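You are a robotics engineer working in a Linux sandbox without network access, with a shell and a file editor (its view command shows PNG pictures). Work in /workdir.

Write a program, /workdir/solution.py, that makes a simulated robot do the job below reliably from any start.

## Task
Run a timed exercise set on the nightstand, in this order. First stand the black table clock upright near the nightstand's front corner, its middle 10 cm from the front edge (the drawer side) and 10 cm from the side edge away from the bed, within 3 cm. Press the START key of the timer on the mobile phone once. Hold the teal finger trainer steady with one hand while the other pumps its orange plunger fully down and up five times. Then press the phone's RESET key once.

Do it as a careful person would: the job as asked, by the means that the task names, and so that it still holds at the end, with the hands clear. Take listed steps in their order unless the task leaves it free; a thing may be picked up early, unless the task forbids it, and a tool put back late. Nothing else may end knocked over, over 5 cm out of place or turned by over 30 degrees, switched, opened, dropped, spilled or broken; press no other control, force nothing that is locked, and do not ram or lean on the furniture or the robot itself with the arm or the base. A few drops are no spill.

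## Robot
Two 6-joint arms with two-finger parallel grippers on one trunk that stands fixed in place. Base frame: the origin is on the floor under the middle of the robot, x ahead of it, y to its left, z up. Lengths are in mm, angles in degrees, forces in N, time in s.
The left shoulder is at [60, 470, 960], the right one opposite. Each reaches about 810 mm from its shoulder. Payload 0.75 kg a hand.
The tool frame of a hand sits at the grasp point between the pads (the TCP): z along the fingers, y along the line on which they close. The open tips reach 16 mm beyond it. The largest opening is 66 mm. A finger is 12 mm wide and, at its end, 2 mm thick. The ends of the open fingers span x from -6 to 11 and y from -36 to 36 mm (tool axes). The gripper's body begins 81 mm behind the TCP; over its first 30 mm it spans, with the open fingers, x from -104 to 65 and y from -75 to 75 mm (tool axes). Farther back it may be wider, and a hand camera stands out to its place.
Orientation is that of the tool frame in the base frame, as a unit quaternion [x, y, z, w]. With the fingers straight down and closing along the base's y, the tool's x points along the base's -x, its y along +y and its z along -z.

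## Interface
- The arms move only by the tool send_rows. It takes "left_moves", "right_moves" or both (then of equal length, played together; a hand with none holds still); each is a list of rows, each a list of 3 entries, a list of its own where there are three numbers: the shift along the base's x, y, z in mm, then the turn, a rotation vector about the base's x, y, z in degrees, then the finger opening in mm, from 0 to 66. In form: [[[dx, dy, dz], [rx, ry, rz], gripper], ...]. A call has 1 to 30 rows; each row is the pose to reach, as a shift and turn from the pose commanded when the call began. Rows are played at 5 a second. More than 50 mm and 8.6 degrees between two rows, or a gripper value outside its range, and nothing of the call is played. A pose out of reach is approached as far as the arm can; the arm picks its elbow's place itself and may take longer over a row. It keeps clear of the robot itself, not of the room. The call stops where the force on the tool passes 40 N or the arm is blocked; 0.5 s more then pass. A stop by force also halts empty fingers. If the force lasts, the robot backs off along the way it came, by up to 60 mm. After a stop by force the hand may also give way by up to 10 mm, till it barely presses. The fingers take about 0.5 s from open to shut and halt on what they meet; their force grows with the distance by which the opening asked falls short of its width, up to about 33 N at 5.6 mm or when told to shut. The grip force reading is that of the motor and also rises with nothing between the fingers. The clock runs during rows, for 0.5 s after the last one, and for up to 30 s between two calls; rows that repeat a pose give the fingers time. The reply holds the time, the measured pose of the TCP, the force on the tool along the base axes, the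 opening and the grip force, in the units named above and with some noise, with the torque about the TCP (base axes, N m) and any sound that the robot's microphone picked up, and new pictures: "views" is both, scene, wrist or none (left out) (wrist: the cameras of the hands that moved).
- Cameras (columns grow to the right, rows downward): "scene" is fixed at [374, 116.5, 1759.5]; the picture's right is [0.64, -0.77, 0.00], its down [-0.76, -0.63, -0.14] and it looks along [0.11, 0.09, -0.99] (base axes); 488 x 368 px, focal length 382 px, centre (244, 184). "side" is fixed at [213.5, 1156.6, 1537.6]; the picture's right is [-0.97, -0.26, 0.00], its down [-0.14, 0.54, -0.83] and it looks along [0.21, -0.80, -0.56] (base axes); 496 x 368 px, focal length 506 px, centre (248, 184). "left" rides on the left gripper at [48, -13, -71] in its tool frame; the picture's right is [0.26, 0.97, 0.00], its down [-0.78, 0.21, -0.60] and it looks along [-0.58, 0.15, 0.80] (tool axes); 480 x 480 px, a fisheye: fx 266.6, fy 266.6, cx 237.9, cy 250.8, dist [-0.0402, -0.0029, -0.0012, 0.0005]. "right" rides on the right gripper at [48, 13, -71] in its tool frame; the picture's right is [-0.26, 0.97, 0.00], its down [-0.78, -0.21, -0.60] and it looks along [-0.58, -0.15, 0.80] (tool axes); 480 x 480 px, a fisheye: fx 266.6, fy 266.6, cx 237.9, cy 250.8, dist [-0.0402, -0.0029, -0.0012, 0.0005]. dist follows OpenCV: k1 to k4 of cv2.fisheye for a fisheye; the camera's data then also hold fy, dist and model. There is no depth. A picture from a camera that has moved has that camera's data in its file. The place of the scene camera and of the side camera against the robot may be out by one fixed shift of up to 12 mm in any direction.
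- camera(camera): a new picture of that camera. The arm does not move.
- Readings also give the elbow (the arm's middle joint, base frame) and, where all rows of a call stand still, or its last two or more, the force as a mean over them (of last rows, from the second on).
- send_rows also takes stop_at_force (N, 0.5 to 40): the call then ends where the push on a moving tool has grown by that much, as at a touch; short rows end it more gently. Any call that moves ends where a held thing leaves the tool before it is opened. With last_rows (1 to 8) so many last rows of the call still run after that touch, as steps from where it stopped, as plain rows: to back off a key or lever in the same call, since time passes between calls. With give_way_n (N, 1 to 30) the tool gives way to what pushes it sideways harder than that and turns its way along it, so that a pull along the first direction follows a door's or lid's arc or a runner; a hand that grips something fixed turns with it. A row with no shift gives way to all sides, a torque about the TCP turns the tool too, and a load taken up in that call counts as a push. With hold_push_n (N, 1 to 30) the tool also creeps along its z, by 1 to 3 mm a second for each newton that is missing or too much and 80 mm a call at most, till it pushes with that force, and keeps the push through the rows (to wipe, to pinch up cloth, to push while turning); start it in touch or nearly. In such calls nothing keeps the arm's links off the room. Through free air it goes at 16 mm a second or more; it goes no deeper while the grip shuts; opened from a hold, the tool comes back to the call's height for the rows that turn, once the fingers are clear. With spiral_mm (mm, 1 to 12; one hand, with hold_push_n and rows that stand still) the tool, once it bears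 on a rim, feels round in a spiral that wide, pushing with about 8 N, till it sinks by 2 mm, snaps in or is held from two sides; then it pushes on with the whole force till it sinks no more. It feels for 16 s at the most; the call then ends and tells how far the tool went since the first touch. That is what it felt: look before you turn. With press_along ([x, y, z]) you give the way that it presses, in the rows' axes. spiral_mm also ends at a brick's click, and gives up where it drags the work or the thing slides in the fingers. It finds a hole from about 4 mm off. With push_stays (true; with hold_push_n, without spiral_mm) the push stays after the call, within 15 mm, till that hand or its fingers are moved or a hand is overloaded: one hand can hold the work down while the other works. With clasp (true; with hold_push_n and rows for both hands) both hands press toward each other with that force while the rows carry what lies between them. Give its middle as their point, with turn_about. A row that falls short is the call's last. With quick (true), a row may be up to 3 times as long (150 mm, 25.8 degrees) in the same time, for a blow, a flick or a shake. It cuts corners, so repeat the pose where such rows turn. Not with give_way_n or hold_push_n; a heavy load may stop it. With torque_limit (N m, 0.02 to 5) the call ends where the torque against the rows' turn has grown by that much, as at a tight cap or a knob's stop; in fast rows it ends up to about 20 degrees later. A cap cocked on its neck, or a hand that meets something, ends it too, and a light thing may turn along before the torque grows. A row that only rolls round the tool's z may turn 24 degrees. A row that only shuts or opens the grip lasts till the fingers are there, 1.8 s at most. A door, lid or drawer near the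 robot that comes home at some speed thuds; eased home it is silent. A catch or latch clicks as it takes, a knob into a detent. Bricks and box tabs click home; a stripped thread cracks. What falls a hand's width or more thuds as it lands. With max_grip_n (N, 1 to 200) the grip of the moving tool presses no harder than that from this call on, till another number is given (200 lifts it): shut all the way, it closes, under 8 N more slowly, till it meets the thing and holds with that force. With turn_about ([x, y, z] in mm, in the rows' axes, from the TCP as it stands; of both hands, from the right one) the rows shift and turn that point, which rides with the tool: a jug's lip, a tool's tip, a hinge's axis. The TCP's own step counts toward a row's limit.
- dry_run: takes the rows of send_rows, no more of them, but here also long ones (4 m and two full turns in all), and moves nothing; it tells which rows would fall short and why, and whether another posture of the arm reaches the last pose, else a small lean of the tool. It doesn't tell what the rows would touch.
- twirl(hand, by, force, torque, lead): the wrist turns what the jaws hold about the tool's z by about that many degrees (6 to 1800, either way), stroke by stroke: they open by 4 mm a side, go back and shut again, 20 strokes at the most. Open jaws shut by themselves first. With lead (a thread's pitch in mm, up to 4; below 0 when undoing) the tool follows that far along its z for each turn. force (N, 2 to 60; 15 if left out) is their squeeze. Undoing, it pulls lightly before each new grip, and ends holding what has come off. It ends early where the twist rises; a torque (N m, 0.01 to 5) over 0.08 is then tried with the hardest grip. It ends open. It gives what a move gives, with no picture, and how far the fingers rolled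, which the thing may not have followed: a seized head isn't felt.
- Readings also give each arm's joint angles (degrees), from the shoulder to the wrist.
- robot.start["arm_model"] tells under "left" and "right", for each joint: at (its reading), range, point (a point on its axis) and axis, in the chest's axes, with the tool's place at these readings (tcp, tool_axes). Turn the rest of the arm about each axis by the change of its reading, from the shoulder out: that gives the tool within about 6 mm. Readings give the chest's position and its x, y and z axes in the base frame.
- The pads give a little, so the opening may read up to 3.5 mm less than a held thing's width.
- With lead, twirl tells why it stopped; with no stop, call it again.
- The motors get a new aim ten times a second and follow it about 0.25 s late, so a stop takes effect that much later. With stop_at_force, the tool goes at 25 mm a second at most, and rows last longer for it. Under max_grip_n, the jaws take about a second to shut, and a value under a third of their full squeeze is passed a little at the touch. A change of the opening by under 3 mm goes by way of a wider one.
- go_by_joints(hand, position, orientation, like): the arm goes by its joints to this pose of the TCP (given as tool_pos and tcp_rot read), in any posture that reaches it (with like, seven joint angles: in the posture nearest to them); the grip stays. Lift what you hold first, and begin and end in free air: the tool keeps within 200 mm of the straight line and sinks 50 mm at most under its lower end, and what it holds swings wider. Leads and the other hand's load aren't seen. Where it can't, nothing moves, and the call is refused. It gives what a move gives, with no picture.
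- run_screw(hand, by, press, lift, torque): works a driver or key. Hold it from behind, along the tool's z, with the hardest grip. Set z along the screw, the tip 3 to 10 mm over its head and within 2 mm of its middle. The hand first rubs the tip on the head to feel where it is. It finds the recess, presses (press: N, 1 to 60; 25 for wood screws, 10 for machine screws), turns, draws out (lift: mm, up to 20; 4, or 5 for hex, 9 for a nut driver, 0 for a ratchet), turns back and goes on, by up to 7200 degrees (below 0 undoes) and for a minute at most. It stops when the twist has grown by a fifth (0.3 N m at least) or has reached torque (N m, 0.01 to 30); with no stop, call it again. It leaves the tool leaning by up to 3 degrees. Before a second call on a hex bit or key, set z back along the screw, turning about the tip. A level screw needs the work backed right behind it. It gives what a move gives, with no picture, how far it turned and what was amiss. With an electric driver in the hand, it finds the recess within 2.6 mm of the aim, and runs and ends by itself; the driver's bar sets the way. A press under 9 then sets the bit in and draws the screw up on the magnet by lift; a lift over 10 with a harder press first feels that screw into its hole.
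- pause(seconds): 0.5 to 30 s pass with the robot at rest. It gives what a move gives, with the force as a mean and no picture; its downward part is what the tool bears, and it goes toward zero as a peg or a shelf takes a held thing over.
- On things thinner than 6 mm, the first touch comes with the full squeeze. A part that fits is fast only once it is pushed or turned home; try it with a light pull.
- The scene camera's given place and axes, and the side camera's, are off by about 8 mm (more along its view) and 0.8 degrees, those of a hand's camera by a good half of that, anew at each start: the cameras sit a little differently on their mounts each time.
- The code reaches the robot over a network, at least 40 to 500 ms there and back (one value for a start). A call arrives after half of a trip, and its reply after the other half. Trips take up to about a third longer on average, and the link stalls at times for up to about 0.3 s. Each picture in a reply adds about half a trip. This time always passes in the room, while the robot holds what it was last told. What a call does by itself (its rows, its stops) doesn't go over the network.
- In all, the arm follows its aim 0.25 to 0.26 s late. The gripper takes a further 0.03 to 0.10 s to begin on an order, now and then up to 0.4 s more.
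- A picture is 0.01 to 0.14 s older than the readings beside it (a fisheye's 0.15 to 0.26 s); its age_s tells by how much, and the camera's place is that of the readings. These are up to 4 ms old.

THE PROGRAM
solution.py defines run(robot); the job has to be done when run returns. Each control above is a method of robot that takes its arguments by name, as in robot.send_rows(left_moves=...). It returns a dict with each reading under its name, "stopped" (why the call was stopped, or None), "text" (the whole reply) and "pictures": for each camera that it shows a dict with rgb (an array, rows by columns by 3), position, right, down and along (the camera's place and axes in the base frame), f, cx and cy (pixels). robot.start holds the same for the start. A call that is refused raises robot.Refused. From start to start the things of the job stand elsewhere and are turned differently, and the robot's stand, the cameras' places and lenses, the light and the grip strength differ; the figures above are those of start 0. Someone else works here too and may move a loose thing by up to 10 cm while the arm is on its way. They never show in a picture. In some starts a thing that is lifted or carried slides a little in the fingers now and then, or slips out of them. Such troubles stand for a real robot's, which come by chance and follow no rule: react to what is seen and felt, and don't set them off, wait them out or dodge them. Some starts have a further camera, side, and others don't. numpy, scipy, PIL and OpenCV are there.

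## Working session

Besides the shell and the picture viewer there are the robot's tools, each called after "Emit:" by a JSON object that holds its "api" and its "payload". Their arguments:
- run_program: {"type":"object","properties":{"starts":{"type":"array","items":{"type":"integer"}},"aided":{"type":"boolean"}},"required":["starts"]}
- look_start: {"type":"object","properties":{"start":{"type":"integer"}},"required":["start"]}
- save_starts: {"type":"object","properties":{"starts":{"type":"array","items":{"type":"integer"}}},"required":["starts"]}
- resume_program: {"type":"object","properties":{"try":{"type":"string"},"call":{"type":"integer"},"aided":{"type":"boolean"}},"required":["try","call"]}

Start 0 reads:
time: 0.0
left_tool_pos: [369.7, 195.7, 986.8]
left_tcp_rot: [0.001, 1.0, 0.003, -0.004]
left_contact_force: [-0.5, -0.2, 0.0]
left_wrist_torque: [0.02, 0.0, -0.02]
left_finger_gap: 65.9
left_gripper_force: 0.0
left_joint angles: [41.6, 12.1, 0.0, 88.3, 0.0, 80.3, 41.5]
left_elbow: [151.6, 390.3, 1243.0]
right_tool_pos: [340.0, -96.3, 1019.8]
right_tcp_rot: [-0.001, 1.0, -0.006, -0.004]
right_contact_force: [-0.5, 0.5, -0.8]
right_wrist_torque: [0.04, -0.07, 0.04]
right_finger_gap: 65.8
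right_gripper_force: 0.0
right_joint angles: [53.1, 22.6, 0.0, 66.4, 0.1, 91.9, 53.0]
right_elbow: [162.7, -336.3, 1212.5]
chest position: [0.1, 0.0, 960.2]
chest axes: [[1.0, 0.0, 0.0], [0.0, 1.0, 0.0], [0.0, 0.0, 1.0]]
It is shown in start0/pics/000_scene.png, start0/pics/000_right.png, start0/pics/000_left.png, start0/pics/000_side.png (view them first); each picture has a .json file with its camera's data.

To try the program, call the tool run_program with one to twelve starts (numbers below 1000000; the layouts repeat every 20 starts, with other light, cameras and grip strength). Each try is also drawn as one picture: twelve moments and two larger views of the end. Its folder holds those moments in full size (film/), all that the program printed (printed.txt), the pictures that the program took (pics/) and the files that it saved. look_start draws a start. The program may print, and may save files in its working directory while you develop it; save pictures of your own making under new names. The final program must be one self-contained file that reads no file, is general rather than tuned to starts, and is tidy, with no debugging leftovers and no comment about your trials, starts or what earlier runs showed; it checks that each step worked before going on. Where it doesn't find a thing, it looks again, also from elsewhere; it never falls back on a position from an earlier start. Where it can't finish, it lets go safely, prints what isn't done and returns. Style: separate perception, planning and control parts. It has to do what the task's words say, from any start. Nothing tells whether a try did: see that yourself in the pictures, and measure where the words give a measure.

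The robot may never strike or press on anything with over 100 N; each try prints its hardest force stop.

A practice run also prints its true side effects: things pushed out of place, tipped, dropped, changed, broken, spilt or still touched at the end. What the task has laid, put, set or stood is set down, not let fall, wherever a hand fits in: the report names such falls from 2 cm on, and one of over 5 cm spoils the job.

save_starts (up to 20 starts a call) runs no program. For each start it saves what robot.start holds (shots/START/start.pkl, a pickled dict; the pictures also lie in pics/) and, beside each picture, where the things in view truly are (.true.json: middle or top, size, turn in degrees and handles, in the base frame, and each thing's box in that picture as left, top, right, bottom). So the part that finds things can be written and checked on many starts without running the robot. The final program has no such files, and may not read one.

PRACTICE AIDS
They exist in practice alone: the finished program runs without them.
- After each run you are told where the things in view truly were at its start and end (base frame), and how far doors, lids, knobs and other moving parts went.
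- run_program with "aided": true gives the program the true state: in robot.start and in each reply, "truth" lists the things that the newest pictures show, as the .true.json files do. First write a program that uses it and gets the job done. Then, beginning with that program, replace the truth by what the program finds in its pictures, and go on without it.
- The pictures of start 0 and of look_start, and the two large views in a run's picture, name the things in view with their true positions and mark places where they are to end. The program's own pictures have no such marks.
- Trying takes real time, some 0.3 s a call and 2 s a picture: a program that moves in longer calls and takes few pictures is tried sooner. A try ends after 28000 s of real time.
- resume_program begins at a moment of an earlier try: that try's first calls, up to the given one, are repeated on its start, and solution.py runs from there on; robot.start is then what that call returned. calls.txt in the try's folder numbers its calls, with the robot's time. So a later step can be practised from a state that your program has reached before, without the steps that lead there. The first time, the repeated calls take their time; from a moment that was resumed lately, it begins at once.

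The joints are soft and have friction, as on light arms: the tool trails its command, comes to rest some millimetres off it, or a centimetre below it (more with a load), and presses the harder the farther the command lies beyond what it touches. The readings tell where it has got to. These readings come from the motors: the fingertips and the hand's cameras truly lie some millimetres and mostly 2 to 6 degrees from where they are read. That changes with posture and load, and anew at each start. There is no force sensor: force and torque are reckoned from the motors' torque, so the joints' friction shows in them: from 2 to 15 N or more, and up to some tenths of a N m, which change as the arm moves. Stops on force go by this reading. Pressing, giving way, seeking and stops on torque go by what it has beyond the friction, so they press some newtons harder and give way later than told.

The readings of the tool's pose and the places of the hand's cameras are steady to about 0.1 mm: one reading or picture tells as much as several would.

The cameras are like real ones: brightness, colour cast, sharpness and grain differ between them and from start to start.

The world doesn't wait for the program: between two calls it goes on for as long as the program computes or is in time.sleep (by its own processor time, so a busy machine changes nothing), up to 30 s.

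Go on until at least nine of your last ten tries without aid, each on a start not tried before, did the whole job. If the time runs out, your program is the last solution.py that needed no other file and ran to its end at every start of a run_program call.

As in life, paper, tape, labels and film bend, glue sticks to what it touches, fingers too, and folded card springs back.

```bash
cd /workdir; ls -laR . | head -50; nproc; free -g; python3 -c "import sys,numpy,scipy,cv2,PIL;print(sys.version,numpy.__version__,scipy.__version__,cv2.__version__,PIL.__version__)"
```

```text
.:
total 16
drwxr-xr-x  4 agent agent 4096 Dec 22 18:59 .
drwxr-xr-x 22 root  root  4096 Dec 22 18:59 ..
drwxr-xr-x  2 agent agent 4096 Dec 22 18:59 pics
drwxr-xr-x  3 agent agent 4096 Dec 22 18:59 start0

./pics:
total 8
drwxr-xr-x 2 agent agent 4096 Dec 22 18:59 .
drwxr-xr-x 4 agent agent 4096 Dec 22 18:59 ..

./start0:
total 12
drwxr-xr-x 3 agent agent 4096 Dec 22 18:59 .
drwxr-xr-x 4 agent agent 4096 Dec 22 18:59 ..
drwxr-xr-x 2 agent agent 4096 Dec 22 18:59 pics

./start0/pics:
total 1100
drwxr-xr-x 2 agent agent   4096 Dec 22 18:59 .
drwxr-xr-x 3 agent agent   4096 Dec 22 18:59 ..
-rw-r--r-- 1 agent agent    273 Jan  1  1970 000_left.json
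-rw-r--r-- 1 agent agent 310577 Jan  1  1970 000_left.png
-rw-r--r-- 1 agent agent    275 Jan  1  1970 000_right.json
-rw-r--r-- 1 agent agent 293449 Jan  1  1970 000_right.png
-rw-r--r-- 1 agent agent    192 Jan  1  1970 000_scene.json
-rw-r--r-- 1 agent agent 253439 Jan  1  1970 000_scene.png
-rw-r--r-- 1 agent agent    196 Jan  1  1970 000_side.json
-rw-r--r-- 1 agent agent 240466 Jan  1  1970 000_side.png
2
               total        used        free      shared  buff/cache   available
Mem:               3           0           3           0           0           3
Swap:              0           0           0
3.13.15 (main, Aug  5 2026, 12:25:43) [GCC 15.3.0] 2.3.5 1.16.1 4.12.0 12.3.0
```

View /workdir/start0/pics/000_scene.png

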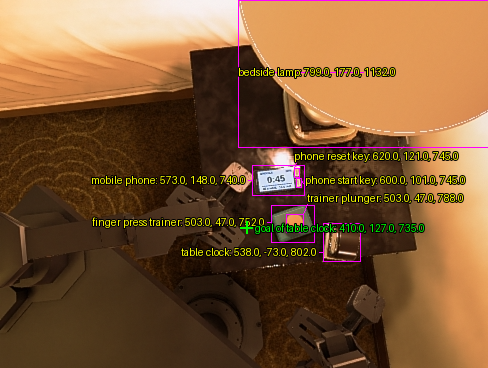

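View /workdir/start0/pics/000_side.png

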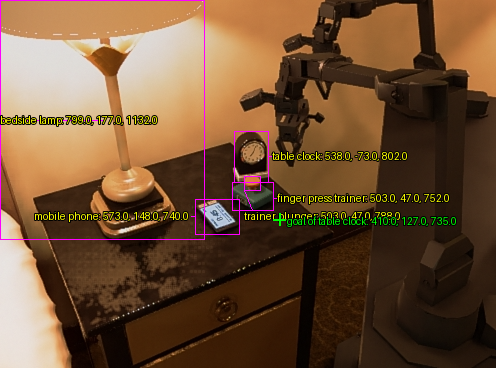

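View /workdir/start0/pics/000_left.png

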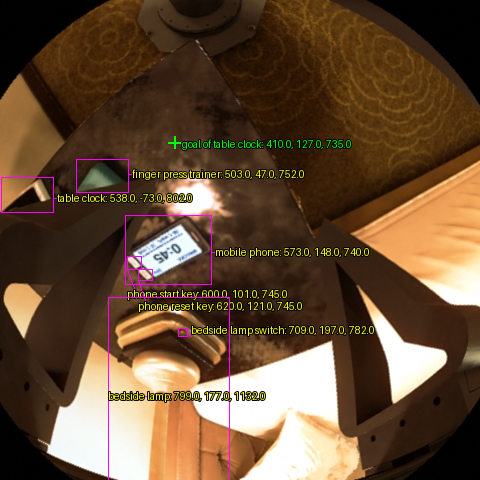

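View /workdir/start0/pics/000_right.png

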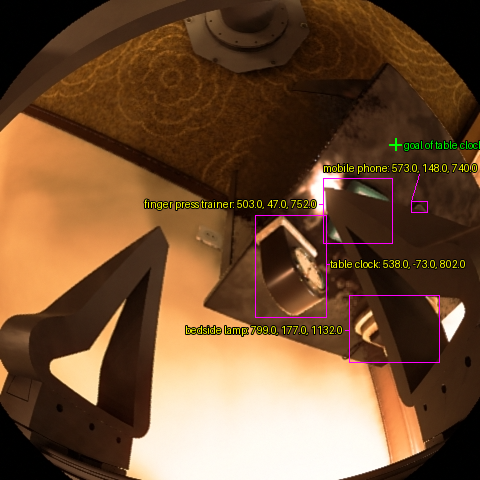

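Emit:
{"api": "save_starts", "payload": {"starts": [0,1,2,3,4,5,6,7,8,9,10,11,12,13,14,15,16,17,18,19]}}

```text
shots/0: start.pkl, pics/000_scene.true.json, pics/000_right.true.json, pics/000_left.true.json, pics/000_side.true.json
shots/1: start.pkl, pics/000_scene.true.json, pics/000_right.true.json, pics/000_left.true.json, pics/000_side.true.json
shots/2: start.pkl, pics/000_scene.true.json, pics/000_right.true.json, pics/000_left.true.json, pics/000_side.true.json
shots/3: start.pkl, pics/000_scene.true.json, pics/000_right.true.json, pics/000_left.true.json, pics/000_side.true.json
shots/4: start.pkl, pics/000_scene.true.json, pics/000_right.true.json, pics/000_left.true.json, pics/000_side.true.json
shots/5: start.pkl, pics/000_scene.true.json, pics/000_right.true.json, pics/000_left.true.json, pics/000_side.true.json
shots/6: start.pkl, pics/000_scene.true.json, pics/000_right.true.json, pics/000_left.true.json, pics/000_side.true.json
shots/7: start.pkl, pics/000_scene.true.json, pics/000_right.true.json, pics/000_left.true.json, pics/000_side.true.json
shots/8: start.pkl, pics/000_scene.true.json, pics/000_right.true.json, pics/000_left.true.json, pics/000_side.true.json
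shots/9: start.pkl, pics/000_scene.true.json, pics/000_right.true.json, pics/000_left.true.json, pics/000_side.true.json
shots/10: start.pkl, pics/000_scene.true.json, pics/000_right.true.json, pics/000_left.true.json, pics/000_side.true.json
shots/11: start.pkl, pics/000_scene.true.json, pics/000_right.true.json, pics/000_left.true.json, pics/000_side.true.json
shots/12: start.pkl, pics/000_scene.true.json, pics/000_right.true.json, pics/000_left.true.json, pics/000_side.true.json
shots/13: start.pkl, pics/000_scene.true.json, pics/000_right.true.json, pics/000_left.true.json, pics/000_side.true.json
shots/14: start.pkl, pics/000_scene.true.json, pics/000_right.true.json, pics/000_left.true.json, pics/000_side.true.json
shots/15: start.pkl, pics/000_scene.true.json, pics/000_right.true.json, pics/000_left.true.json, pics/000_side.true.json
shots/16: start.pkl, pics/000_scene.true.json, pics/000_right.true.json, pics/000_left.true.json, pics/000_side.true.json
shots/17: start.pkl, pics/000_scene.true.json, pics/000_right.true.json, pics/000_left.true.json, pics/000_side.true.json
shots/18: start.pkl, pics/000_scene.true.json, pics/000_right.true.json, pics/000_left.true.json, pics/000_side.true.json
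shots/19: start.pkl, pics/000_scene.true.json, pics/000_right.true.json, pics/000_left.true.json, pics/000_side.true.json
```

```bash
cd /workdir; cat start0/pics/*.json; ls -R shots | head -40; pip list 2>/dev/null; which gcc g++ cc
```

```text
{"position": [322.1, 182.2, 1057.0], "right": [-0.2536, 0.9672, 0.0089], "down": [0.7804, 0.1992, 0.5927], "along": [0.5716, 0.1573, -0.8053], "f": 266.6, "cx": 237.9, "cy": 250.8, "fy": 266.6, "dist": [-0.0402, -0.0029, -0.0012, 0.0005], "model": "fisheye", "age_s": 0.21}{"position": [293.4, -81.9, 1091.2], "right": [0.2559, 0.9666, -0.0133], "down": [0.781, -0.1986, 0.5921], "along": [0.5696, -0.1619, -0.8057], "f": 266.6, "cx": 237.9, "cy": 250.8, "fy": 266.6, "dist": [-0.0402, -0.0029, -0.0012, 0.0005], "model": "fisheye", "age_s": 0.185}{"position": [374.0, 116.5, 1759.5], "right": [0.6356, -0.772, 0.0], "down": [-0.7643, -0.6292, -0.141], "along": [0.1089, 0.0896, -0.99], "f": 381.5, "cx": 244.0, "cy": 184.0, "age_s": 0.108}{"position": [213.5, 1156.6, 1537.6], "right": [-0.9667, -0.2559, 0.0], "down": [-0.142, 0.5365, -0.8319], "along": [0.2129, -0.8042, -0.555], "f": 505.5, "cx": 248.0, "cy": 184.0, "age_s": 0.107}shots:
0
1
10
11
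12
13
14
15
16
17
18
19
2
3
4
5
6
7
8
9

shots/0:
pics
start.pkl

shots/0/pics:
000_left.json
000_left.png
000_left.true.json
000_right.json
000_right.png
000_right.true.json
000_scene.json
000_scene.png
000_scene.true.json
000_side.json
000_side.png
000_side.true.json
which: no gcc in (/usr/local/sbin:/usr/local/bin:/usr/sbin:/usr/bin:/sbin:/bin)
which: no g++ in (/usr/local/sbin:/usr/local/bin:/usr/sbin:/usr/bin:/sbin:/bin)
which: no cc in (/usr/local/sbin:/usr/local/bin:/usr/sbin:/usr/bin:/sbin:/bin)
```

```bash
cd /workdir; cat shots/0/pics/000_scene.true.json; echo; cat shots/0/pics/000_left.true.json; echo; python3 -c "
import pickle,numpy as np,pprint
s=pickle.load(open('shots/0/start.pkl','rb'))
for k,v in s.items():
    if k=='pictures':
        for c,p in v.items(): print(c,{a:(b.shape if a=='rgb' else b) for a,b in p.items()})
    else: print(k, pprint.pformat(v,width=200))
"
```

```text
{"time_s": 0.0, "things": [{"name": "table clock", "centre": [538.0, -73.0, 802.0], "size": [92.0, 58.0, 135.0], "yaw": -149.0, "tilt": 0, "foot_top_z": [735.0, 870.0], "box": [323, 223, 360, 261]}, {"name": "nightstand top", "top": [559.0, 262.0, 735.0], "size": [560.0, 180.0], "yaw": -135.0}, {"name": "phone start key", "centre": [600.0, 101.0, 745.0], "handles": [[600.0, 101.0, 746.0]], "moves": "slides", "axis": [0.0, 0.0, -1.0], "now": -0.0, "shut_open": [0.0, 1.0], "box": [296, 178, 301, 187]}, {"name": "finger press trainer", "centre": [503.0, 47.0, 752.0], "size": [75.0, 95.0, 34.0], "yaw": -123.0, "tilt": 0, "foot_top_z": [735.0, 769.0], "box": [271, 205, 314, 242]}, {"name": "trainer plunger", "centre": [503.0, 47.0, 788.0], "handles": [[503.0, 47.0, 800.0]], "moves": "slides", "axis": [0.0, 0.0, -1.0], "now": -0.0, "shut_open": [0.0, 15.0], "box": [286, 214, 303,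 232]}, {"name": "phone reset key", "centre": [620.0, 121.0, 745.0], "handles": [[620.0, 121.0, 746.0]], "moves": "slides", "axis": [0.0, 0.0, -1.0], "now": -0.0, "shut_open": [0.0, 1.0], "box": [294, 168, 299, 177]}, {"name": "mobile phone", "centre": [573.0, 148.0, 740.0], "size": [134.0, 67.0, 10.0], "yaw": -45.0, "tilt": 0, "foot_top_z": [735.0, 745.0], "box": [252, 165, 304, 195]}, {"name": "bedside lamp switch", "centre": [709.0, 197.0, 782.0], "moves": "slides", "axis": [0.0, 0.0, -1.0], "now": -0.0, "shut_open": [0.0, 4.0]}, {"name": "bedside lamp", "centre": [799.0, 177.0, 1132.0], "size": [436.0, 436.0, 794.0], "yaw": -135.0, "tilt": 0, "foot_top_z": [735.0, 1529.0], "box": [238, 0, 488, 147]}]}
{"time_s": 0.0, "things": [{"name": "table clock", "centre": [538.0, -73.0, 802.0], "size": [92.0, 58.0, 135.0], "yaw": -149.0, "tilt": 0, "foot_top_z": [735.0, 870.0], "box": [1, 177, 53, 212]}, {"name": "nightstand top", "top": [559.0, 262.0, 735.0], "size": [560.0, 180.0], "yaw": -135.0}, {"name": "phone start key", "centre": [600.0, 101.0, 745.0], "handles": [[600.0, 101.0, 746.0]], "moves": "slides", "axis": [0.0, 0.0, -1.0], "now": -0.0, "shut_open": [0.0, 1.0], "box": [127, 256, 141, 269]}, {"name": "finger press trainer", "centre": [503.0, 47.0, 752.0], "size": [75.0, 95.0, 34.0], "yaw": -123.0, "tilt": 0, "foot_top_z": [735.0, 769.0], "box": [76, 159, 128, 192]}, {"name": "trainer plunger", "centre": [503.0, 47.0, 788.0], "handles": [[503.0, 47.0, 800.0]], "moves": "slides", "axis": [0.0, 0.0, -1.0], "now": -0.0, "shut_open": [0.0, 15.0]}, {"name": "phone reset key", "centre": [620.0, 121.0, 745.0], "handles": [[620.0, 121.0, 746.0]], "moves": "slides", "axis": [0.0, 0.0, -1.0], "now": -0.0, "shut_open": [0.0, 1.0], "box": [138, 269, 152, 280]}, {"name": "mobile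 phone", "centre": [573.0, 148.0, 740.0], "size": [134.0, 67.0, 10.0], "yaw": -45.0, "tilt": 0, "foot_top_z": [735.0, 745.0], "box": [125, 215, 211, 284]}, {"name": "bedside lamp switch", "centre": [709.0, 197.0, 782.0], "moves": "slides", "axis": [0.0, 0.0, -1.0], "now": -0.0, "shut_open": [0.0, 4.0], "box": [178, 328, 187, 336]}, {"name": "bedside lamp", "centre": [799.0, 177.0, 1132.0], "size": [436.0, 436.0, 794.0], "yaw": -135.0, "tilt": 0, "foot_top_z": [735.0, 1529.0], "box": [108, 297, 229, 496]}]}
stopped None
text ('time: 0.0\n'
 'left_tool_pos: [369.7, 195.7, 986.8]\n'
 'left_tcp_rot: [0.001, 1.0, 0.003, -0.004]\n'
 'left_contact_force: [-0.5, -0.2, 0.0]\n'
 'left_wrist_torque: [0.02, 0.0, -0.02]\n'
 'left_finger_gap: 65.9\n'
 'left_gripper_force: 0.0\n'
 'left_joint angles: [41.6, 12.1, 0.0, 88.3, 0.0, 80.3, 41.5]\n'
 'left_elbow: [151.6, 390.3, 1243.0]\n'
 'right_tool_pos: [340.0, -96.3, 1019.8]\n'
 'right_tcp_rot: [-0.001, 1.0, -0.006, -0.004]\n'
 'right_contact_force: [-0.5, 0.5, -0.8]\n'
 'right_wrist_torque: [0.04, -0.07, 0.04]\n'
 'right_finger_gap: 65.8\n'
 'right_gripper_force: 0.0\n'
 'right_joint angles: [53.1, 22.6, 0.0, 66.4, 0.1, 91.9, 53.0]\n'
 'right_elbow: [162.7, -336.3, 1212.5]\n'
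 'chest position: [0.1, 0.0, 960.2]\n'
 'chest axes: [[1.0, 0.0, 0.0], [0.0, 1.0, 0.0], [0.0, 0.0, 1.0]]')
time 0.0
left_tool_pos [369.7, 195.7, 986.8]
left_tcp_rot [0.001, 1.0, 0.003, -0.004]
left_contact_force [-0.5, -0.2, 0.0]
left_wrist_torque [0.02, 0.0, -0.02]
left_finger_gap 65.9
left_gripper_force 0.0
left_joint angles [41.6, 12.1, 0.0, 88.3, 0.0, 80.3, 41.5]
left_elbow [151.6, 390.3, 1243.0]
right_tool_pos [340.0, -96.3, 1019.8]
right_tcp_rot [-0.001, 1.0, -0.006, -0.004]
right_contact_force [-0.5, 0.5, -0.8]
right_wrist_torque [0.04, -0.07, 0.04]
right_finger_gap 65.8
right_gripper_force 0.0
right_joint angles [53.1, 22.6, 0.0, 66.4, 0.1, 91.9, 53.0]
right_elbow [162.7, -336.3, 1212.5]
chest position [0.1, 0.0, 960.2]
chest axes [[1.0, 0.0, 0.0], [0.0, 1.0, 0.0], [0.0, 0.0, 1.0]]
scene {'position': array([ 374. ,  116.5, 1759.5]), 'right': array([ 0.6356, -0.772 ,  0.    ]), 'down': array([-0.7643, -0.6292, -0.141 ]), 'along': array([ 0.1089,  0.0896, -0.99  ]), 'f': 381.5, 'cx': 244.0, 'cy': 184.0, 'age_s': 0.108, 'rgb': (368, 488, 3)}
right {'position': array([ 293.4,  -81.9, 1091.2]), 'right': array([ 0.2559,  0.9666, -0.0133]), 'down': array([ 0.781 , -0.1986,  0.5921]), 'along': array([ 0.5696, -0.1619, -0.8057]), 'f': 266.6, 'cx': 237.9, 'cy': 250.8, 'fy': 266.6, 'dist': array([-0.0402, -0.0029, -0.0012,  0.0005]), 'model': 'fisheye', 'age_s': 0.185, 'rgb': (480, 480, 3)}
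left {'position': array([ 322.1,  182.2, 1057. ]), 'right': array([-0.2536,  0.9672,  0.0089]), 'down': array([0.7804, 0.1992, 0.5927]), 'along': array([ 0.5716,  0.1573, -0.8053]), 'f': 266.6, 'cx': 237.9, 'cy': 250.8, 'fy': 266.6, 'dist': array([-0.0402, -0.0029, -0.0012,  0.0005]), 'model': 'fisheye', 'age_s': 0.21, 'rgb': (480, 480, 3)}
side {'position': array([ 213.5, 1156.6, 1537.6]), 'right': array([-0.9667, -0.2559,  0.    ]), 'down': array([-0.142 ,  0.5365, -0.8319]), 'along': array([ 0.2129, -0.8042, -0.555 ]), 'f': 505.5, 'cx': 248.0, 'cy': 184.0, 'age_s': 0.107, 'rgb': (368, 496, 3)}
arm_model {'left': {'at': [41.56, 12.07, 0.0, 88.32, 0.01, 80.27, 41.45],
          'axis': [[0.0, 0.0, -1.0], [0.6634, 0.7482, 0.0], [0.0, 0.0, 0.0], [0.6634, 0.7482, 0.0], [-0.736, 0.6526, 0.1803], [0.6634, 0.7483, -0.0002], [0.0087, -0.0075, 0.9999]],
          'point': [[60.0, 470.0, -48.0], [60.0, 470.0, 0.0], [60.0, 470.0, 0.0], [150.5, 389.8, 280.9], [297.7, 259.2, 244.9], [371.3, 194.0, 226.8], [370.4, 194.8, 122.1]],
          'range': [[-175.0, 175.0], [-104.0, 70.0], [0.0, 0.0], [2.0, 178.0], [-175.0, 175.0], [-105.0, 126.0], [-175.0, 175.0]],
          'slides': [False, False, False, False, False, False, False],
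          'tcp': [369.6, 195.5, 27.1],
          'tool_axes': [[-1.0, 0.001, 0.0079], [0.0011, 1.0, 0.0075], [-0.0079, 0.0075, -0.9999]]},
 'right': {'at': [53.13, 22.59, 0.0, 66.38, 0.08, 91.91, 53.01],
           'axis': [[0.0, 0.0, 1.0], [-0.8, 0.6001, 0.0], [0.0, 0.0, 0.0], [-0.8, 0.6001, 0.0], [0.6, 0.7998, 0.018], [-0.8, 0.6, 0.0014], [-0.0103, -0.0114, -0.9999]],
           'point': [[60.0, -470.0, -48.1], [60.0, -470.0, 0.0], [60.0, -470.0, 0.0], [162.1, -333.8, 254.1], [282.1, -173.9, 257.7], [342.1, -93.9, 259.5], [341.1, -95.1, 154.8]],
           'range': [[-175.0, 175.0], [-104.0, 70.0], [0.0, 0.0], [2.0, 178.0], [-175.0, 175.0], [-105.0, 126.0], [-175.0, 175.0]],
           'slides': [False, False, False, False, False, False, False],
           'tcp': [340.1, -96.2, 59.8],
           'tool_axes': [[-1.0, -0.0011, 0.0096], [-0.0013, 0.9999, -0.0114], [-0.0095, -0.0114, -0.9999]]}}
```

```bash
cd /workdir; mkdir -p dev; cat > dev/truth.py <<'E'
import json,glob,pickle,numpy as np
def truth(n,root='shots'):
    T={}
    for f in sorted(glob.glob(f'{root}/{n}/pics/*.true.json')):
        for t in json.load(open(f))['things']:
            T.setdefault(t['name'],t)
    return T
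def start(n): return pickle.load(open(f'shots/{n}/start.pkl','rb'))
E
cd /workdir; python3 -c "
import sys; sys.path.insert(0,'dev')
from truth import *
for n in range(20):
    T=truth(n); s=start(n)
    print('---',n,list(s['pictures']), s['left_tool_pos'], s['right_tool_pos'], s['chest position'], s['left_tcp_rot'],s['right_tcp_rot'], s['arm_model']['left']['point'][0], s['pictures']['scene']['position'],s['pictures']['scene']['f'],s['pictures']['scene']['rgb'].shape)
    for k in sorted(T):
        t=T[k]; print('   ',k,t.get('centre',t.get('top')),t.get('size',''),t.get('yaw',''),t.get('tilt',''),t.get('shut_open',''))
"
```

```text
--- 0 ['scene', 'right', 'left', 'side'] [369.7, 195.7, 986.8] [340.0, -96.3, 1019.8] [0.1, 0.0, 960.2] [0.001, 1.0, 0.003, -0.004] [-0.001, 1.0, -0.006, -0.004] [60.0, 470.0, -48.0] [ 374.   116.5 1759.5] 381.5 (368, 488, 3)
    bedside lamp [799.0, 177.0, 1132.0] [436.0, 436.0, 794.0] -135.0 0 
    bedside lamp switch [709.0, 197.0, 782.0]    [0.0, 4.0]
    finger press trainer [503.0, 47.0, 752.0] [75.0, 95.0, 34.0] -123.0 0 
    mobile phone [573.0, 148.0, 740.0] [134.0, 67.0, 10.0] -45.0 0 
    nightstand top [559.0, 262.0, 735.0] [560.0, 180.0] -135.0  
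    phone reset key [620.0, 121.0, 745.0]    [0.0, 1.0]
    phone start key [600.0, 101.0, 745.0]    [0.0, 1.0]
    table clock [538.0, -73.0, 802.0] [92.0, 58.0, 135.0] -149.0 0 
    trainer plunger [503.0, 47.0, 788.0]    [0.0, 15.0]
--- 1 ['scene', 'right', 'left', 'side'] [399.5, 308.4, 1060.0] [350.6, -49.0, 977.6] [0.1, 0.0, 960.0] [0.001, 1.0, 0.004, -0.004] [0.0, 1.0, -0.006, -0.004] [60.0, 470.0, -48.1] [ 4.0690e+02 -4.0000e-01  1.7485e+03] 472.5 (368, 488, 3)
    bedside lamp [764.0, 212.0, 1132.0] [436.0, 436.0, 794.0] -135.0 0 
    bedside lamp switch [673.0, 232.0, 782.0]    [0.0, 4.0]
    finger press trainer [433.0, 47.0, 752.0] [75.0, 95.0, 34.0] -131.0 0 
    mobile phone [537.0, 184.0, 740.0] [134.0, 67.0, 10.0] -45.0 0 
    nightstand top [523.0, 297.0, 735.0] [560.0, 180.0] -135.0  
    phone reset key [584.0, 157.0, 745.0]    [0.0, 1.0]
    phone start key [565.0, 137.0, 745.0]    [0.0, 1.0]
    table clock [551.0, 15.0, 802.0] [92.0, 58.0, 135.0] -149.0 0 
    trainer plunger [433.0, 47.0, 788.0]    [0.0, 15.0]
--- 2 ['scene', 'right', 'left', 'side'] [458.8, 341.7, 1020.9] [277.3, -84.9, 1059.4] [0.1, -0.0, 960.2] [0.001, 1.0, 0.002, -0.005] [-0.001, 1.0, -0.004, -0.002] [60.0, 470.0, -48.1] [ 216.4  282.8 1727.1] 497.8 (368, 488, 3)
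    bedside lamp [764.0, 212.0, 1132.0] [436.0, 436.0, 794.0] -135.0 0 
    bedside lamp switch [673.0, 232.0, 782.0]    [0.0, 4.0]
    finger press trainer [444.0, 65.0, 752.0] [75.0, 95.0, 34.0] 127.0 0 
    mobile phone [537.0, 184.0, 740.0] [134.0, 67.0, 10.0] -45.0 0 
    nightstand top [523.0, 297.0, 735.0] [560.0, 180.0] -135.0  
    phone reset key [584.0, 157.0, 745.0]    [0.0, 1.0]
    phone start key [565.0, 137.0, 745.0]    [0.0, 1.0]
    table clock [525.0, -50.0, 802.0] [92.0, 58.0, 135.0] -149.0 0 
    top nightstand drawer [586.0, 253.0, 600.0]    [0.0, 330.0]
    trainer plunger [444.0, 65.0, 788.0]    [0.0, 15.0]
--- 3 ['scene', 'right', 'left', 'side'] [303.6, 182.8, 1080.0] [269.8, -106.4, 1066.2] [0.0, 0.0, 960.1] [0.0, 1.0, 0.003, -0.003] [-0.001, 1.0, -0.004, -0.002] [60.0, 470.0, -48.1] [ 673.6   57.2 1743.2] 499.7 (368, 488, 3)
    finger press trainer [463.0, 1.0, 752.0] [75.0, 95.0, 34.0] 120.0 0 
    mobile phone [537.0, 113.0, 740.0] [134.0, 67.0, 10.0] -45.0 0 
    nightstand top [523.0, 226.0, 735.0] [560.0, 180.0] -135.0  
    phone reset key [584.0, 86.0, 745.0]    [0.0, 1.0]
    phone start key [565.0, 66.0, 745.0]    [0.0, 1.0]
    table clock [560.0, -72.0, 802.0] [92.0, 58.0, 135.0] -149.0 0 
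    trainer plunger [463.0, 1.0, 788.0]    [0.0, 15.0]
--- 4 ['scene', 'right', 'left', 'side'] [312.3, 167.2, 1069.8] [347.4, -69.2, 1014.1] [-0.1, 0.1, 959.8] [0.0, 1.0, 0.004, -0.004] [0.0, 1.0, -0.005, -0.003] [60.0, 470.0, -48.0] [ 638.2  -73.5 1724.9] 505.5 (368, 488, 3)
    finger press trainer [452.0, 47.0, 752.0] [75.0, 95.0, 34.0] 119.0 0 
    mobile phone [537.0, 184.0, 740.0] [134.0, 67.0, 10.0] -45.0 0 
    nightstand top [523.0, 297.0, 735.0] [560.0, 180.0] -135.0  
    phone reset key [584.0, 157.0, 745.0]    [0.0, 1.0]
    phone start key [565.0, 137.0, 745.0]    [0.0, 1.0]
    table clock [521.0, -42.0, 802.0] [92.0, 58.0, 135.0] -149.0 0 
    trainer plunger [452.0, 47.0, 788.0]    [0.0, 15.0]
--- 5 ['scene', 'right', 'left', 'side'] [309.0, 173.6, 1082.2] [283.8, -60.4, 1074.1] [0.1, 0.1, 960.1] [0.001, 1.0, 0.005, -0.004] [0.0, 1.0, -0.006, -0.003] [60.0, 470.0, -48.1] [ 247.2  155.8 1728.1] 479.4 (368, 488, 3)
    finger press trainer [499.0, 42.0, 752.0] [75.0, 95.0, 34.0] -27.0 0 
    nightstand top [594.0, 297.0, 735.0] [560.0, 180.0] -135.0  
    phone reset key [655.0, 157.0, 745.0]    [0.0, 1.0]
    phone start key [635.0, 137.0, 745.0]    [0.0, 1.0]
    table clock [605.0, -39.0, 802.0] [92.0, 58.0, 135.0] -149.0 0 
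    trainer plunger [499.0, 42.0, 788.0]    [0.0, 15.0]
--- 6 ['scene', 'right', 'left', 'side'] [442.3, 338.5, 1001.2] [344.4, -80.8, 982.1] [0.1, 0.0, 960.0] [0.002, 1.0, 0.002, -0.006] [0.0, 1.0, -0.006, -0.004] [60.0, 470.0, -48.1] [ 215.   173.9 1757.7] 484.1 (368, 488, 3)
    bedside lamp [728.0, 247.0, 1132.0] [436.0, 436.0, 794.0] -135.0 0 
    bedside lamp switch [638.0, 267.0, 782.0]    [0.0, 4.0]
    finger press trainer [404.0, 93.0, 752.0] [75.0, 95.0, 34.0] 148.0 0 
    mobile phone [502.0, 219.0, 740.0] [134.0, 67.0, 10.0] -45.0 0 
    nightstand top [488.0, 332.0, 735.0] [560.0, 180.0] -135.0  
    phone reset key [549.0, 192.0, 745.0]    [0.0, 1.0]
    phone start key [529.0, 172.0, 745.0]    [0.0, 1.0]
    table clock [464.0, -13.0, 802.0] [92.0, 58.0, 135.0] -149.0 0 
    top nightstand drawer [551.0, 288.0, 600.0]    [0.0, 330.0]
    trainer plunger [404.0, 93.0, 788.0]    [0.0, 15.0]
--- 7 ['scene', 'right', 'left', 'side'] [424.2, 282.5, 1040.8] [285.5, -49.4, 1028.0] [-0.2, 0.1, 959.9] [0.0, 1.0, 0.003, -0.006] [-0.001, 1.0, -0.007, -0.004] [60.0, 470.0, -48.0] [ 222.2  210.5 1719.6] 459.6 (368, 488, 3)
    bedside lamp [764.0, 212.0, 1132.0] [436.0, 436.0, 794.0] -135.0 0 
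    bedside lamp switch [673.0, 232.0, 782.0]    [0.0, 4.0]
    finger press trainer [456.0, 56.0, 752.0] [75.0, 95.0, 34.0] -103.0 0 
    mobile phone [537.0, 184.0, 740.0] [134.0, 67.0, 10.0] -45.0 0 
    nightstand top [523.0, 297.0, 735.0] [560.0, 180.0] -135.0  
    phone reset key [584.0, 157.0, 745.0]    [0.0, 1.0]
    phone start key [565.0, 137.0, 745.0]    [0.0, 1.0]
    table clock [560.0, -1.0, 802.0] [92.0, 58.0, 135.0] -149.0 0 
    trainer plunger [456.0, 56.0, 788.0]    [0.0, 15.0]
--- 8 ['scene', 'right', 'left', 'side'] [379.5, 295.4, 1060.2] [349.3, -56.5, 990.4] [0.1, -0.0, 959.8] [0.0, 1.0, 0.003, -0.004] [-0.001, 1.0, -0.005, -0.004] [60.0, 470.0, -48.0] [ 289.7  251.  1742.6] 478.9 (368, 488, 3)
    bedside lamp [764.0, 212.0, 1132.0] [436.0, 436.0, 794.0] -135.0 0 
    bedside lamp switch [673.0, 232.0, 782.0]    [0.0, 4.0]
    finger press trainer [460.0, 62.0, 752.0] [75.0, 95.0, 34.0] -75.0 0 
    mobile phone [537.0, 184.0, 740.0] [134.0, 67.0, 10.0] -45.0 0 
    nightstand top [523.0, 297.0, 735.0] [560.0, 180.0] -135.0  
    phone reset key [584.0, 157.0, 745.0]    [0.0, 1.0]
    phone start key [565.0, 137.0, 745.0]    [0.0, 1.0]
    table clock [537.0, -34.0, 802.0] [92.0, 58.0, 135.0] -149.0 0 
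    trainer plunger [460.0, 62.0, 788.0]    [0.0, 15.0]
--- 9 ['scene', 'right', 'left', 'side'] [311.7, 169.2, 1073.5] [335.3, -113.8, 1017.3] [0.1, 0.1, 960.0] [0.0, 1.0, 0.005, -0.004] [0.0, 1.0, -0.005, -0.004] [60.0, 470.0, -48.1] [ 489.2   52.4 1758.1] 467.6 (368, 488, 3)
    finger press trainer [473.0, 15.0, 752.0] [75.0, 95.0, 34.0] 152.0 0 
    mobile phone [573.0, 148.0, 740.0] [134.0, 67.0, 10.0] -45.0 0 
    nightstand top [559.0, 262.0, 735.0] [560.0, 180.0] -135.0  
    phone reset key [620.0, 121.0, 745.0]    [0.0, 1.0]
    phone start key [600.0, 101.0, 745.0]    [0.0, 1.0]
    table clock [543.0, -61.0, 802.0] [92.0, 58.0, 135.0] -149.0 0 
    trainer plunger [473.0, 15.0, 788.0]    [0.0, 15.0]
--- 10 ['scene', 'right', 'left', 'side'] [365.9, 202.1, 986.3] [345.8, -75.3, 1003.8] [0.0, 0.2, 960.1] [0.001, 1.0, 0.003, -0.004] [-0.001, 1.0, -0.005, -0.003] [60.0, 470.0, -48.0] [ 187.6  101.4 1711. ] 469.7 (368, 488, 3)
    bedside lamp [764.0, 212.0, 1132.0] [436.0, 436.0, 794.0] -135.0 0 
    bedside lamp switch [673.0, 232.0, 782.0]    [0.0, 4.0]
    finger press trainer [428.0, 62.0, 752.0] [75.0, 95.0, 34.0] -42.0 0 
    mobile phone [537.0, 184.0, 740.0] [134.0, 67.0, 10.0] -45.0 0 
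    nightstand top [523.0, 297.0, 735.0] [560.0, 180.0] -135.0  
    phone reset key [584.0, 157.0, 745.0]    [0.0, 1.0]
    phone start key [565.0, 137.0, 745.0]    [0.0, 1.0]
    table clock [556.0, -21.0, 802.0] [92.0, 58.0, 135.0] -149.0 0 
    top nightstand drawer [586.0, 253.0, 600.0]    [0.0, 330.0]
    trainer plunger [428.0, 62.0, 788.0]    [0.0, 15.0]
--- 11 ['scene', 'right', 'left', 'side'] [411.3, 286.5, 1026.0] [283.8, -61.1, 1059.6] [0.1, -0.2, 960.1] [0.0, 1.0, 0.003, -0.004] [-0.001, 1.0, -0.004, -0.003] [60.0, 470.0, -48.0] [ 302.   -49.2 1721.5] 505.5 (368, 488, 3)
    bedside lamp [728.0, 247.0, 1132.0] [436.0, 436.0, 794.0] -135.0 0 
    bedside lamp switch [638.0, 267.0, 782.0]    [0.0, 4.0]
    finger press trainer [409.0, 82.0, 752.0] [75.0, 95.0, 34.0] 132.0 0 
    mobile phone [502.0, 219.0, 740.0] [134.0, 67.0, 10.0] -45.0 0 
    nightstand top [488.0, 332.0, 735.0] [560.0, 180.0] -135.0  
    phone reset key [549.0, 192.0, 745.0]    [0.0, 1.0]
    phone start key [529.0, 172.0, 745.0]    [0.0, 1.0]
    table clock [513.0, 23.0, 802.0] [92.0, 58.0, 135.0] -149.0 0 
    top nightstand drawer [551.0, 288.0, 600.0]    [0.0, 330.0]
    trainer plunger [409.0, 82.0, 788.0]    [0.0, 15.0]
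--- 12 ['scene', 'right', 'left', 'side'] [365.3, 203.9, 1037.0] [340.2, -96.7, 1009.3] [0.0, -0.0, 959.9] [0.0, 1.0, 0.004, -0.004] [-0.001, 1.0, -0.005, -0.004] [60.0, 470.0, -48.0] [ 373.5   18.9 1743.6] 489.2 (368, 488, 3)
    bedside lamp [764.0, 212.0, 1132.0] [436.0, 436.0, 794.0] -135.0 0 
    bedside lamp switch [673.0, 232.0, 782.0]    [0.0, 4.0]
    finger press trainer [460.0, 78.0, 752.0] [75.0, 95.0, 34.0] -135.0 0 
    mobile phone [537.0, 184.0, 740.0] [134.0, 67.0, 10.0] -45.0 0 
    nightstand top [523.0, 297.0, 735.0] [560.0, 180.0] -135.0  
    phone reset key [584.0, 157.0, 745.0]    [0.0, 1.0]
    phone start key [565.0, 137.0, 745.0]    [0.0, 1.0]
    table clock [511.0, -18.0, 802.0] [92.0, 58.0, 135.0] -149.0 0 
    trainer plunger [460.0, 78.0, 788.0]    [0.0, 15.0]
--- 13 ['scene', 'right', 'left', 'side'] [379.9, 376.9, 986.0] [353.3, -8.6, 954.0] [-0.0, -0.1, 960.0] [0.0, 1.0, 0.002, -0.004] [-0.001, 1.0, -0.006, -0.004] [60.0, 470.0, -48.0] [-127.8   28.  1476.2] 217.8 (368, 488, 3)
    bedside lamp [728.0, 248.0, 1132.0] [436.0, 436.0, 794.0] -135.0 0 
    bedside lamp switch [638.0, 267.0, 782.0]    [0.0, 4.0]
    finger press trainer [450.0, 115.0, 752.0] [75.0, 95.0, 34.0] 49.0 0 
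    mobile phone [502.0, 219.0, 740.0] [134.0, 67.0, 10.0] -45.0 0 
    nightstand top [488.0, 332.0, 735.0] [560.0, 180.0] -135.0  
    phone reset key [549.0, 192.0, 745.0]    [0.0, 1.0]
    phone start key [529.0, 172.0, 745.0]    [0.0, 1.0]
    table clock [518.0, 22.0, 802.0] [92.0, 58.0, 135.0] -149.0 0 
    top nightstand drawer [551.0, 288.0, 600.0]    [0.0, 330.0]
    trainer plunger [450.0, 115.0, 788.0]    [0.0, 15.0]
--- 14 ['scene', 'right', 'left', 'side'] [447.1, 364.2, 1052.6] [285.0, -52.0, 1029.9] [-0.1, 0.1, 959.8] [0.0, 1.0, 0.002, -0.006] [0.0, 1.0, -0.006, -0.004] [60.0, 470.0, -48.0] [ 199.1  226.8 1733.6] 505.5 (368, 488, 3)
    bedside lamp [764.0, 212.0, 1132.0] [436.0, 436.0, 794.0] -135.0 0 
    bedside lamp switch [673.0, 232.0, 782.0]    [0.0, 4.0]
    finger press trainer [478.0, 85.0, 752.0] [75.0, 95.0, 34.0] -92.0 0 
    mobile phone [537.0, 184.0, 740.0] [134.0, 67.0, 10.0] -45.0 0 
    nightstand top [523.0, 297.0, 735.0] [560.0, 180.0] -135.0  
    phone reset key [584.0, 157.0, 745.0]    [0.0, 1.0]
    phone start key [565.0, 137.0, 745.0]    [0.0, 1.0]
    table clock [515.0, -60.0, 802.0] [92.0, 58.0, 135.0] -149.0 0 
    trainer plunger [478.0, 85.0, 788.0]    [0.0, 15.0]
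--- 15 ['scene', 'right', 'left', 'side'] [390.3, 232.0, 1001.9] [281.9, -67.2, 1079.5] [-0.1, 0.0, 959.9] [0.0, 1.0, 0.003, -0.004] [-0.001, 1.0, -0.005, -0.005] [60.0, 470.0, -48.0] [ 287.2  161.6 1738.8] 441.0 (368, 488, 3)
    bedside lamp [764.0, 212.0, 1132.0] [436.0, 436.0, 794.0] -135.0 0 
    bedside lamp switch [673.0, 232.0, 782.0]    [0.0, 4.0]
    finger press trainer [460.0, 50.0, 752.0] [75.0, 95.0, 34.0] -34.0 0 
    mobile phone [537.0, 184.0, 740.0] [134.0, 67.0, 10.0] -45.0 0 
    nightstand top [523.0, 297.0, 735.0] [560.0, 180.0] -135.0  
    phone reset key [584.0, 157.0, 745.0]    [0.0, 1.0]
    phone start key [565.0, 137.0, 745.0]    [0.0, 1.0]
    table clock [556.0, 8.0, 802.0] [92.0, 58.0, 135.0] -149.0 0 
    top nightstand drawer [586.0, 253.0, 600.0]    [0.0, 330.0]
    trainer plunger [460.0, 50.0, 788.0]    [0.0, 15.0]
--- 16 ['scene', 'right', 'left', 'side'] [363.9, 206.6, 996.8] [328.8, -132.2, 997.0] [-0.1, 0.1, 960.1] [-0.001, 1.0, 0.004, -0.004] [-0.001, 1.0, -0.005, -0.003] [60.0, 470.0, -48.0] [ 451.6   -4.1 1755.1] 430.8 (368, 488, 3)
    bedside lamp [799.0, 177.0, 1132.0] [436.0, 436.0, 794.0] -135.0 0 
    bedside lamp switch [709.0, 197.0, 782.0]    [0.0, 4.0]
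    finger press trainer [475.0, -20.0, 752.0] [75.0, 95.0, 34.0] -44.0 0 
    mobile phone [573.0, 148.0, 740.0] [134.0, 67.0, 10.0] -45.0 0 
    nightstand top [559.0, 262.0, 735.0] [560.0, 180.0] -135.0  
    phone reset key [620.0, 121.0, 745.0]    [0.0, 1.0]
    phone start key [600.0, 101.0, 745.0]    [0.0, 1.0]
    table clock [541.0, -83.0, 802.0] [92.0, 58.0, 135.0] -149.0 0 
    trainer plunger [475.0, -20.0, 788.0]    [0.0, 15.0]
--- 17 ['scene', 'right', 'left', 'side'] [435.8, 249.4, 986.7] [286.4, -43.2, 1073.8] [-0.2, 0.0, 960.0] [0.001, 1.0, 0.003, -0.005] [-0.001, 1.0, -0.006, -0.004] [60.0, 470.0, -48.0] [ 520.6  -83.5 1717.8] 505.5 (368, 488, 3)
    bedside lamp [764.0, 212.0, 1132.0] [436.0, 436.0, 794.0] -135.0 0 
    bedside lamp switch [673.0, 232.0, 782.0]    [0.0, 4.0]
    finger press trainer [477.0, 100.0, 752.0] [75.0, 95.0, 34.0] 133.0 0 
    mobile phone [537.0, 184.0, 740.0] [134.0, 67.0, 10.0] -45.0 0 
    nightstand top [523.0, 297.0, 735.0] [560.0, 180.0] -135.0  
    phone reset key [584.0, 157.0, 745.0]    [0.0, 1.0]
    phone start key [565.0, 137.0, 745.0]    [0.0, 1.0]
    table clock [515.0, -8.0, 802.0] [92.0, 58.0, 135.0] -149.0 0 
    top nightstand drawer [586.0, 253.0, 600.0]    [0.0, 330.0]
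    trainer plunger [477.0, 100.0, 788.0]    [0.0, 15.0]
--- 18 ['scene', 'right', 'left', 'side'] [363.7, 207.2, 1028.1] [337.2, -107.8, 1002.5] [0.1, 0.1, 960.1] [0.001, 1.0, 0.004, -0.003] [0.0, 1.0, -0.005, -0.004] [60.0, 470.0, -48.0] [ 497.3  266.5 1771.3] 312.8 (368, 488, 3)
    bedside lamp switch [708.0, 197.0, 782.0]    [0.0, 4.0]
    finger press trainer [515.0, 56.0, 752.0] [75.0, 95.0, 34.0] -39.0 0 
    mobile phone [573.0, 149.0, 740.0] [134.0, 67.0, 10.0] -45.0 0 
    nightstand top [559.0, 262.0, 735.0] [560.0, 180.0] -135.0  
    phone reset key [620.0, 121.0, 745.0]    [0.0, 1.0]
    phone start key [600.0, 102.0, 745.0]    [0.0, 1.0]
    table clock [554.0, -87.0, 802.0] [92.0, 58.0, 135.0] -149.0 0 
    trainer plunger [515.0, 56.0, 788.0]    [0.0, 15.0]
--- 19 ['scene', 'right', 'left', 'side'] [447.7, 299.0, 1024.2] [339.0, -99.5, 977.6] [0.1, 0.2, 959.9] [0.0, 1.0, 0.003, -0.005] [-0.001, 1.0, -0.005, -0.005] [60.0, 470.0, -48.1] [ 141.1  210.8 1688. ] 445.7 (368, 488, 3)
    bedside lamp [728.0, 177.0, 1132.0] [436.0, 436.0, 794.0] -135.0 0 
    bedside lamp switch [638.0, 197.0, 782.0]    [0.0, 4.0]
    finger press trainer [437.0, 21.0, 752.0] [75.0, 95.0, 34.0] 56.0 0 
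    mobile phone [502.0, 149.0, 740.0] [134.0, 67.0, 10.0] -45.0 0 
    nightstand top [488.0, 262.0, 735.0] [560.0, 180.0] -135.0  
    phone reset key [549.0, 121.0, 745.0]    [0.0, 1.0]
    phone start key [529.0, 102.0, 745.0]    [0.0, 1.0]
    table clock [524.0, -42.0, 802.0] [92.0, 58.0, 135.0] -149.0 0 
    top nightstand drawer [551.0, 218.0, 600.0]    [0.0, 330.0]
    trainer plunger [437.0, 21.0, 788.0]    [0.0, 15.0]
```

```bash
cd /workdir; cat > dev/mont.py <<'E'
import cv2,numpy as np
def mont(ims,cols,labels=None,size=None):
    if size is None: size=(max(i.shape[1] for i in ims),max(i.shape[0] for i in ims))
    rows=(len(ims)+cols-1)//cols
    M=np.zeros((rows*size[1],cols*size[0],3),np.uint8)
    for k,i in enumerate(ims):
        if i.ndim==2: i=np.dstack([i]*3)
        i=i[:size[1],:size[0]].copy()
        if labels: cv2.putText(i,str(labels[k]),(4,16),0,0.5,(0,255,0),1)
        r,c=divmod(k,cols)
        M[r*size[1]:r*size[1]+i.shape[0],c*size[0]:c*size[0]+i.shape[1]]=i
    return M
def save(p,rgb): cv2.imwrite(p,rgb[...,::-1] if rgb.ndim==3 else rgb)
E
python3 -c "
import sys; sys.path.insert(0,'dev')
from truth import *; from mont import *
for a,b in((0,9),(9,20)):
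    save(f'dev/m{a}.png',mont([start(n)['pictures']['scene']['rgb'] for n in range(a,b)],3,list(range(a,b))))
"
```

```text
(no output)
```

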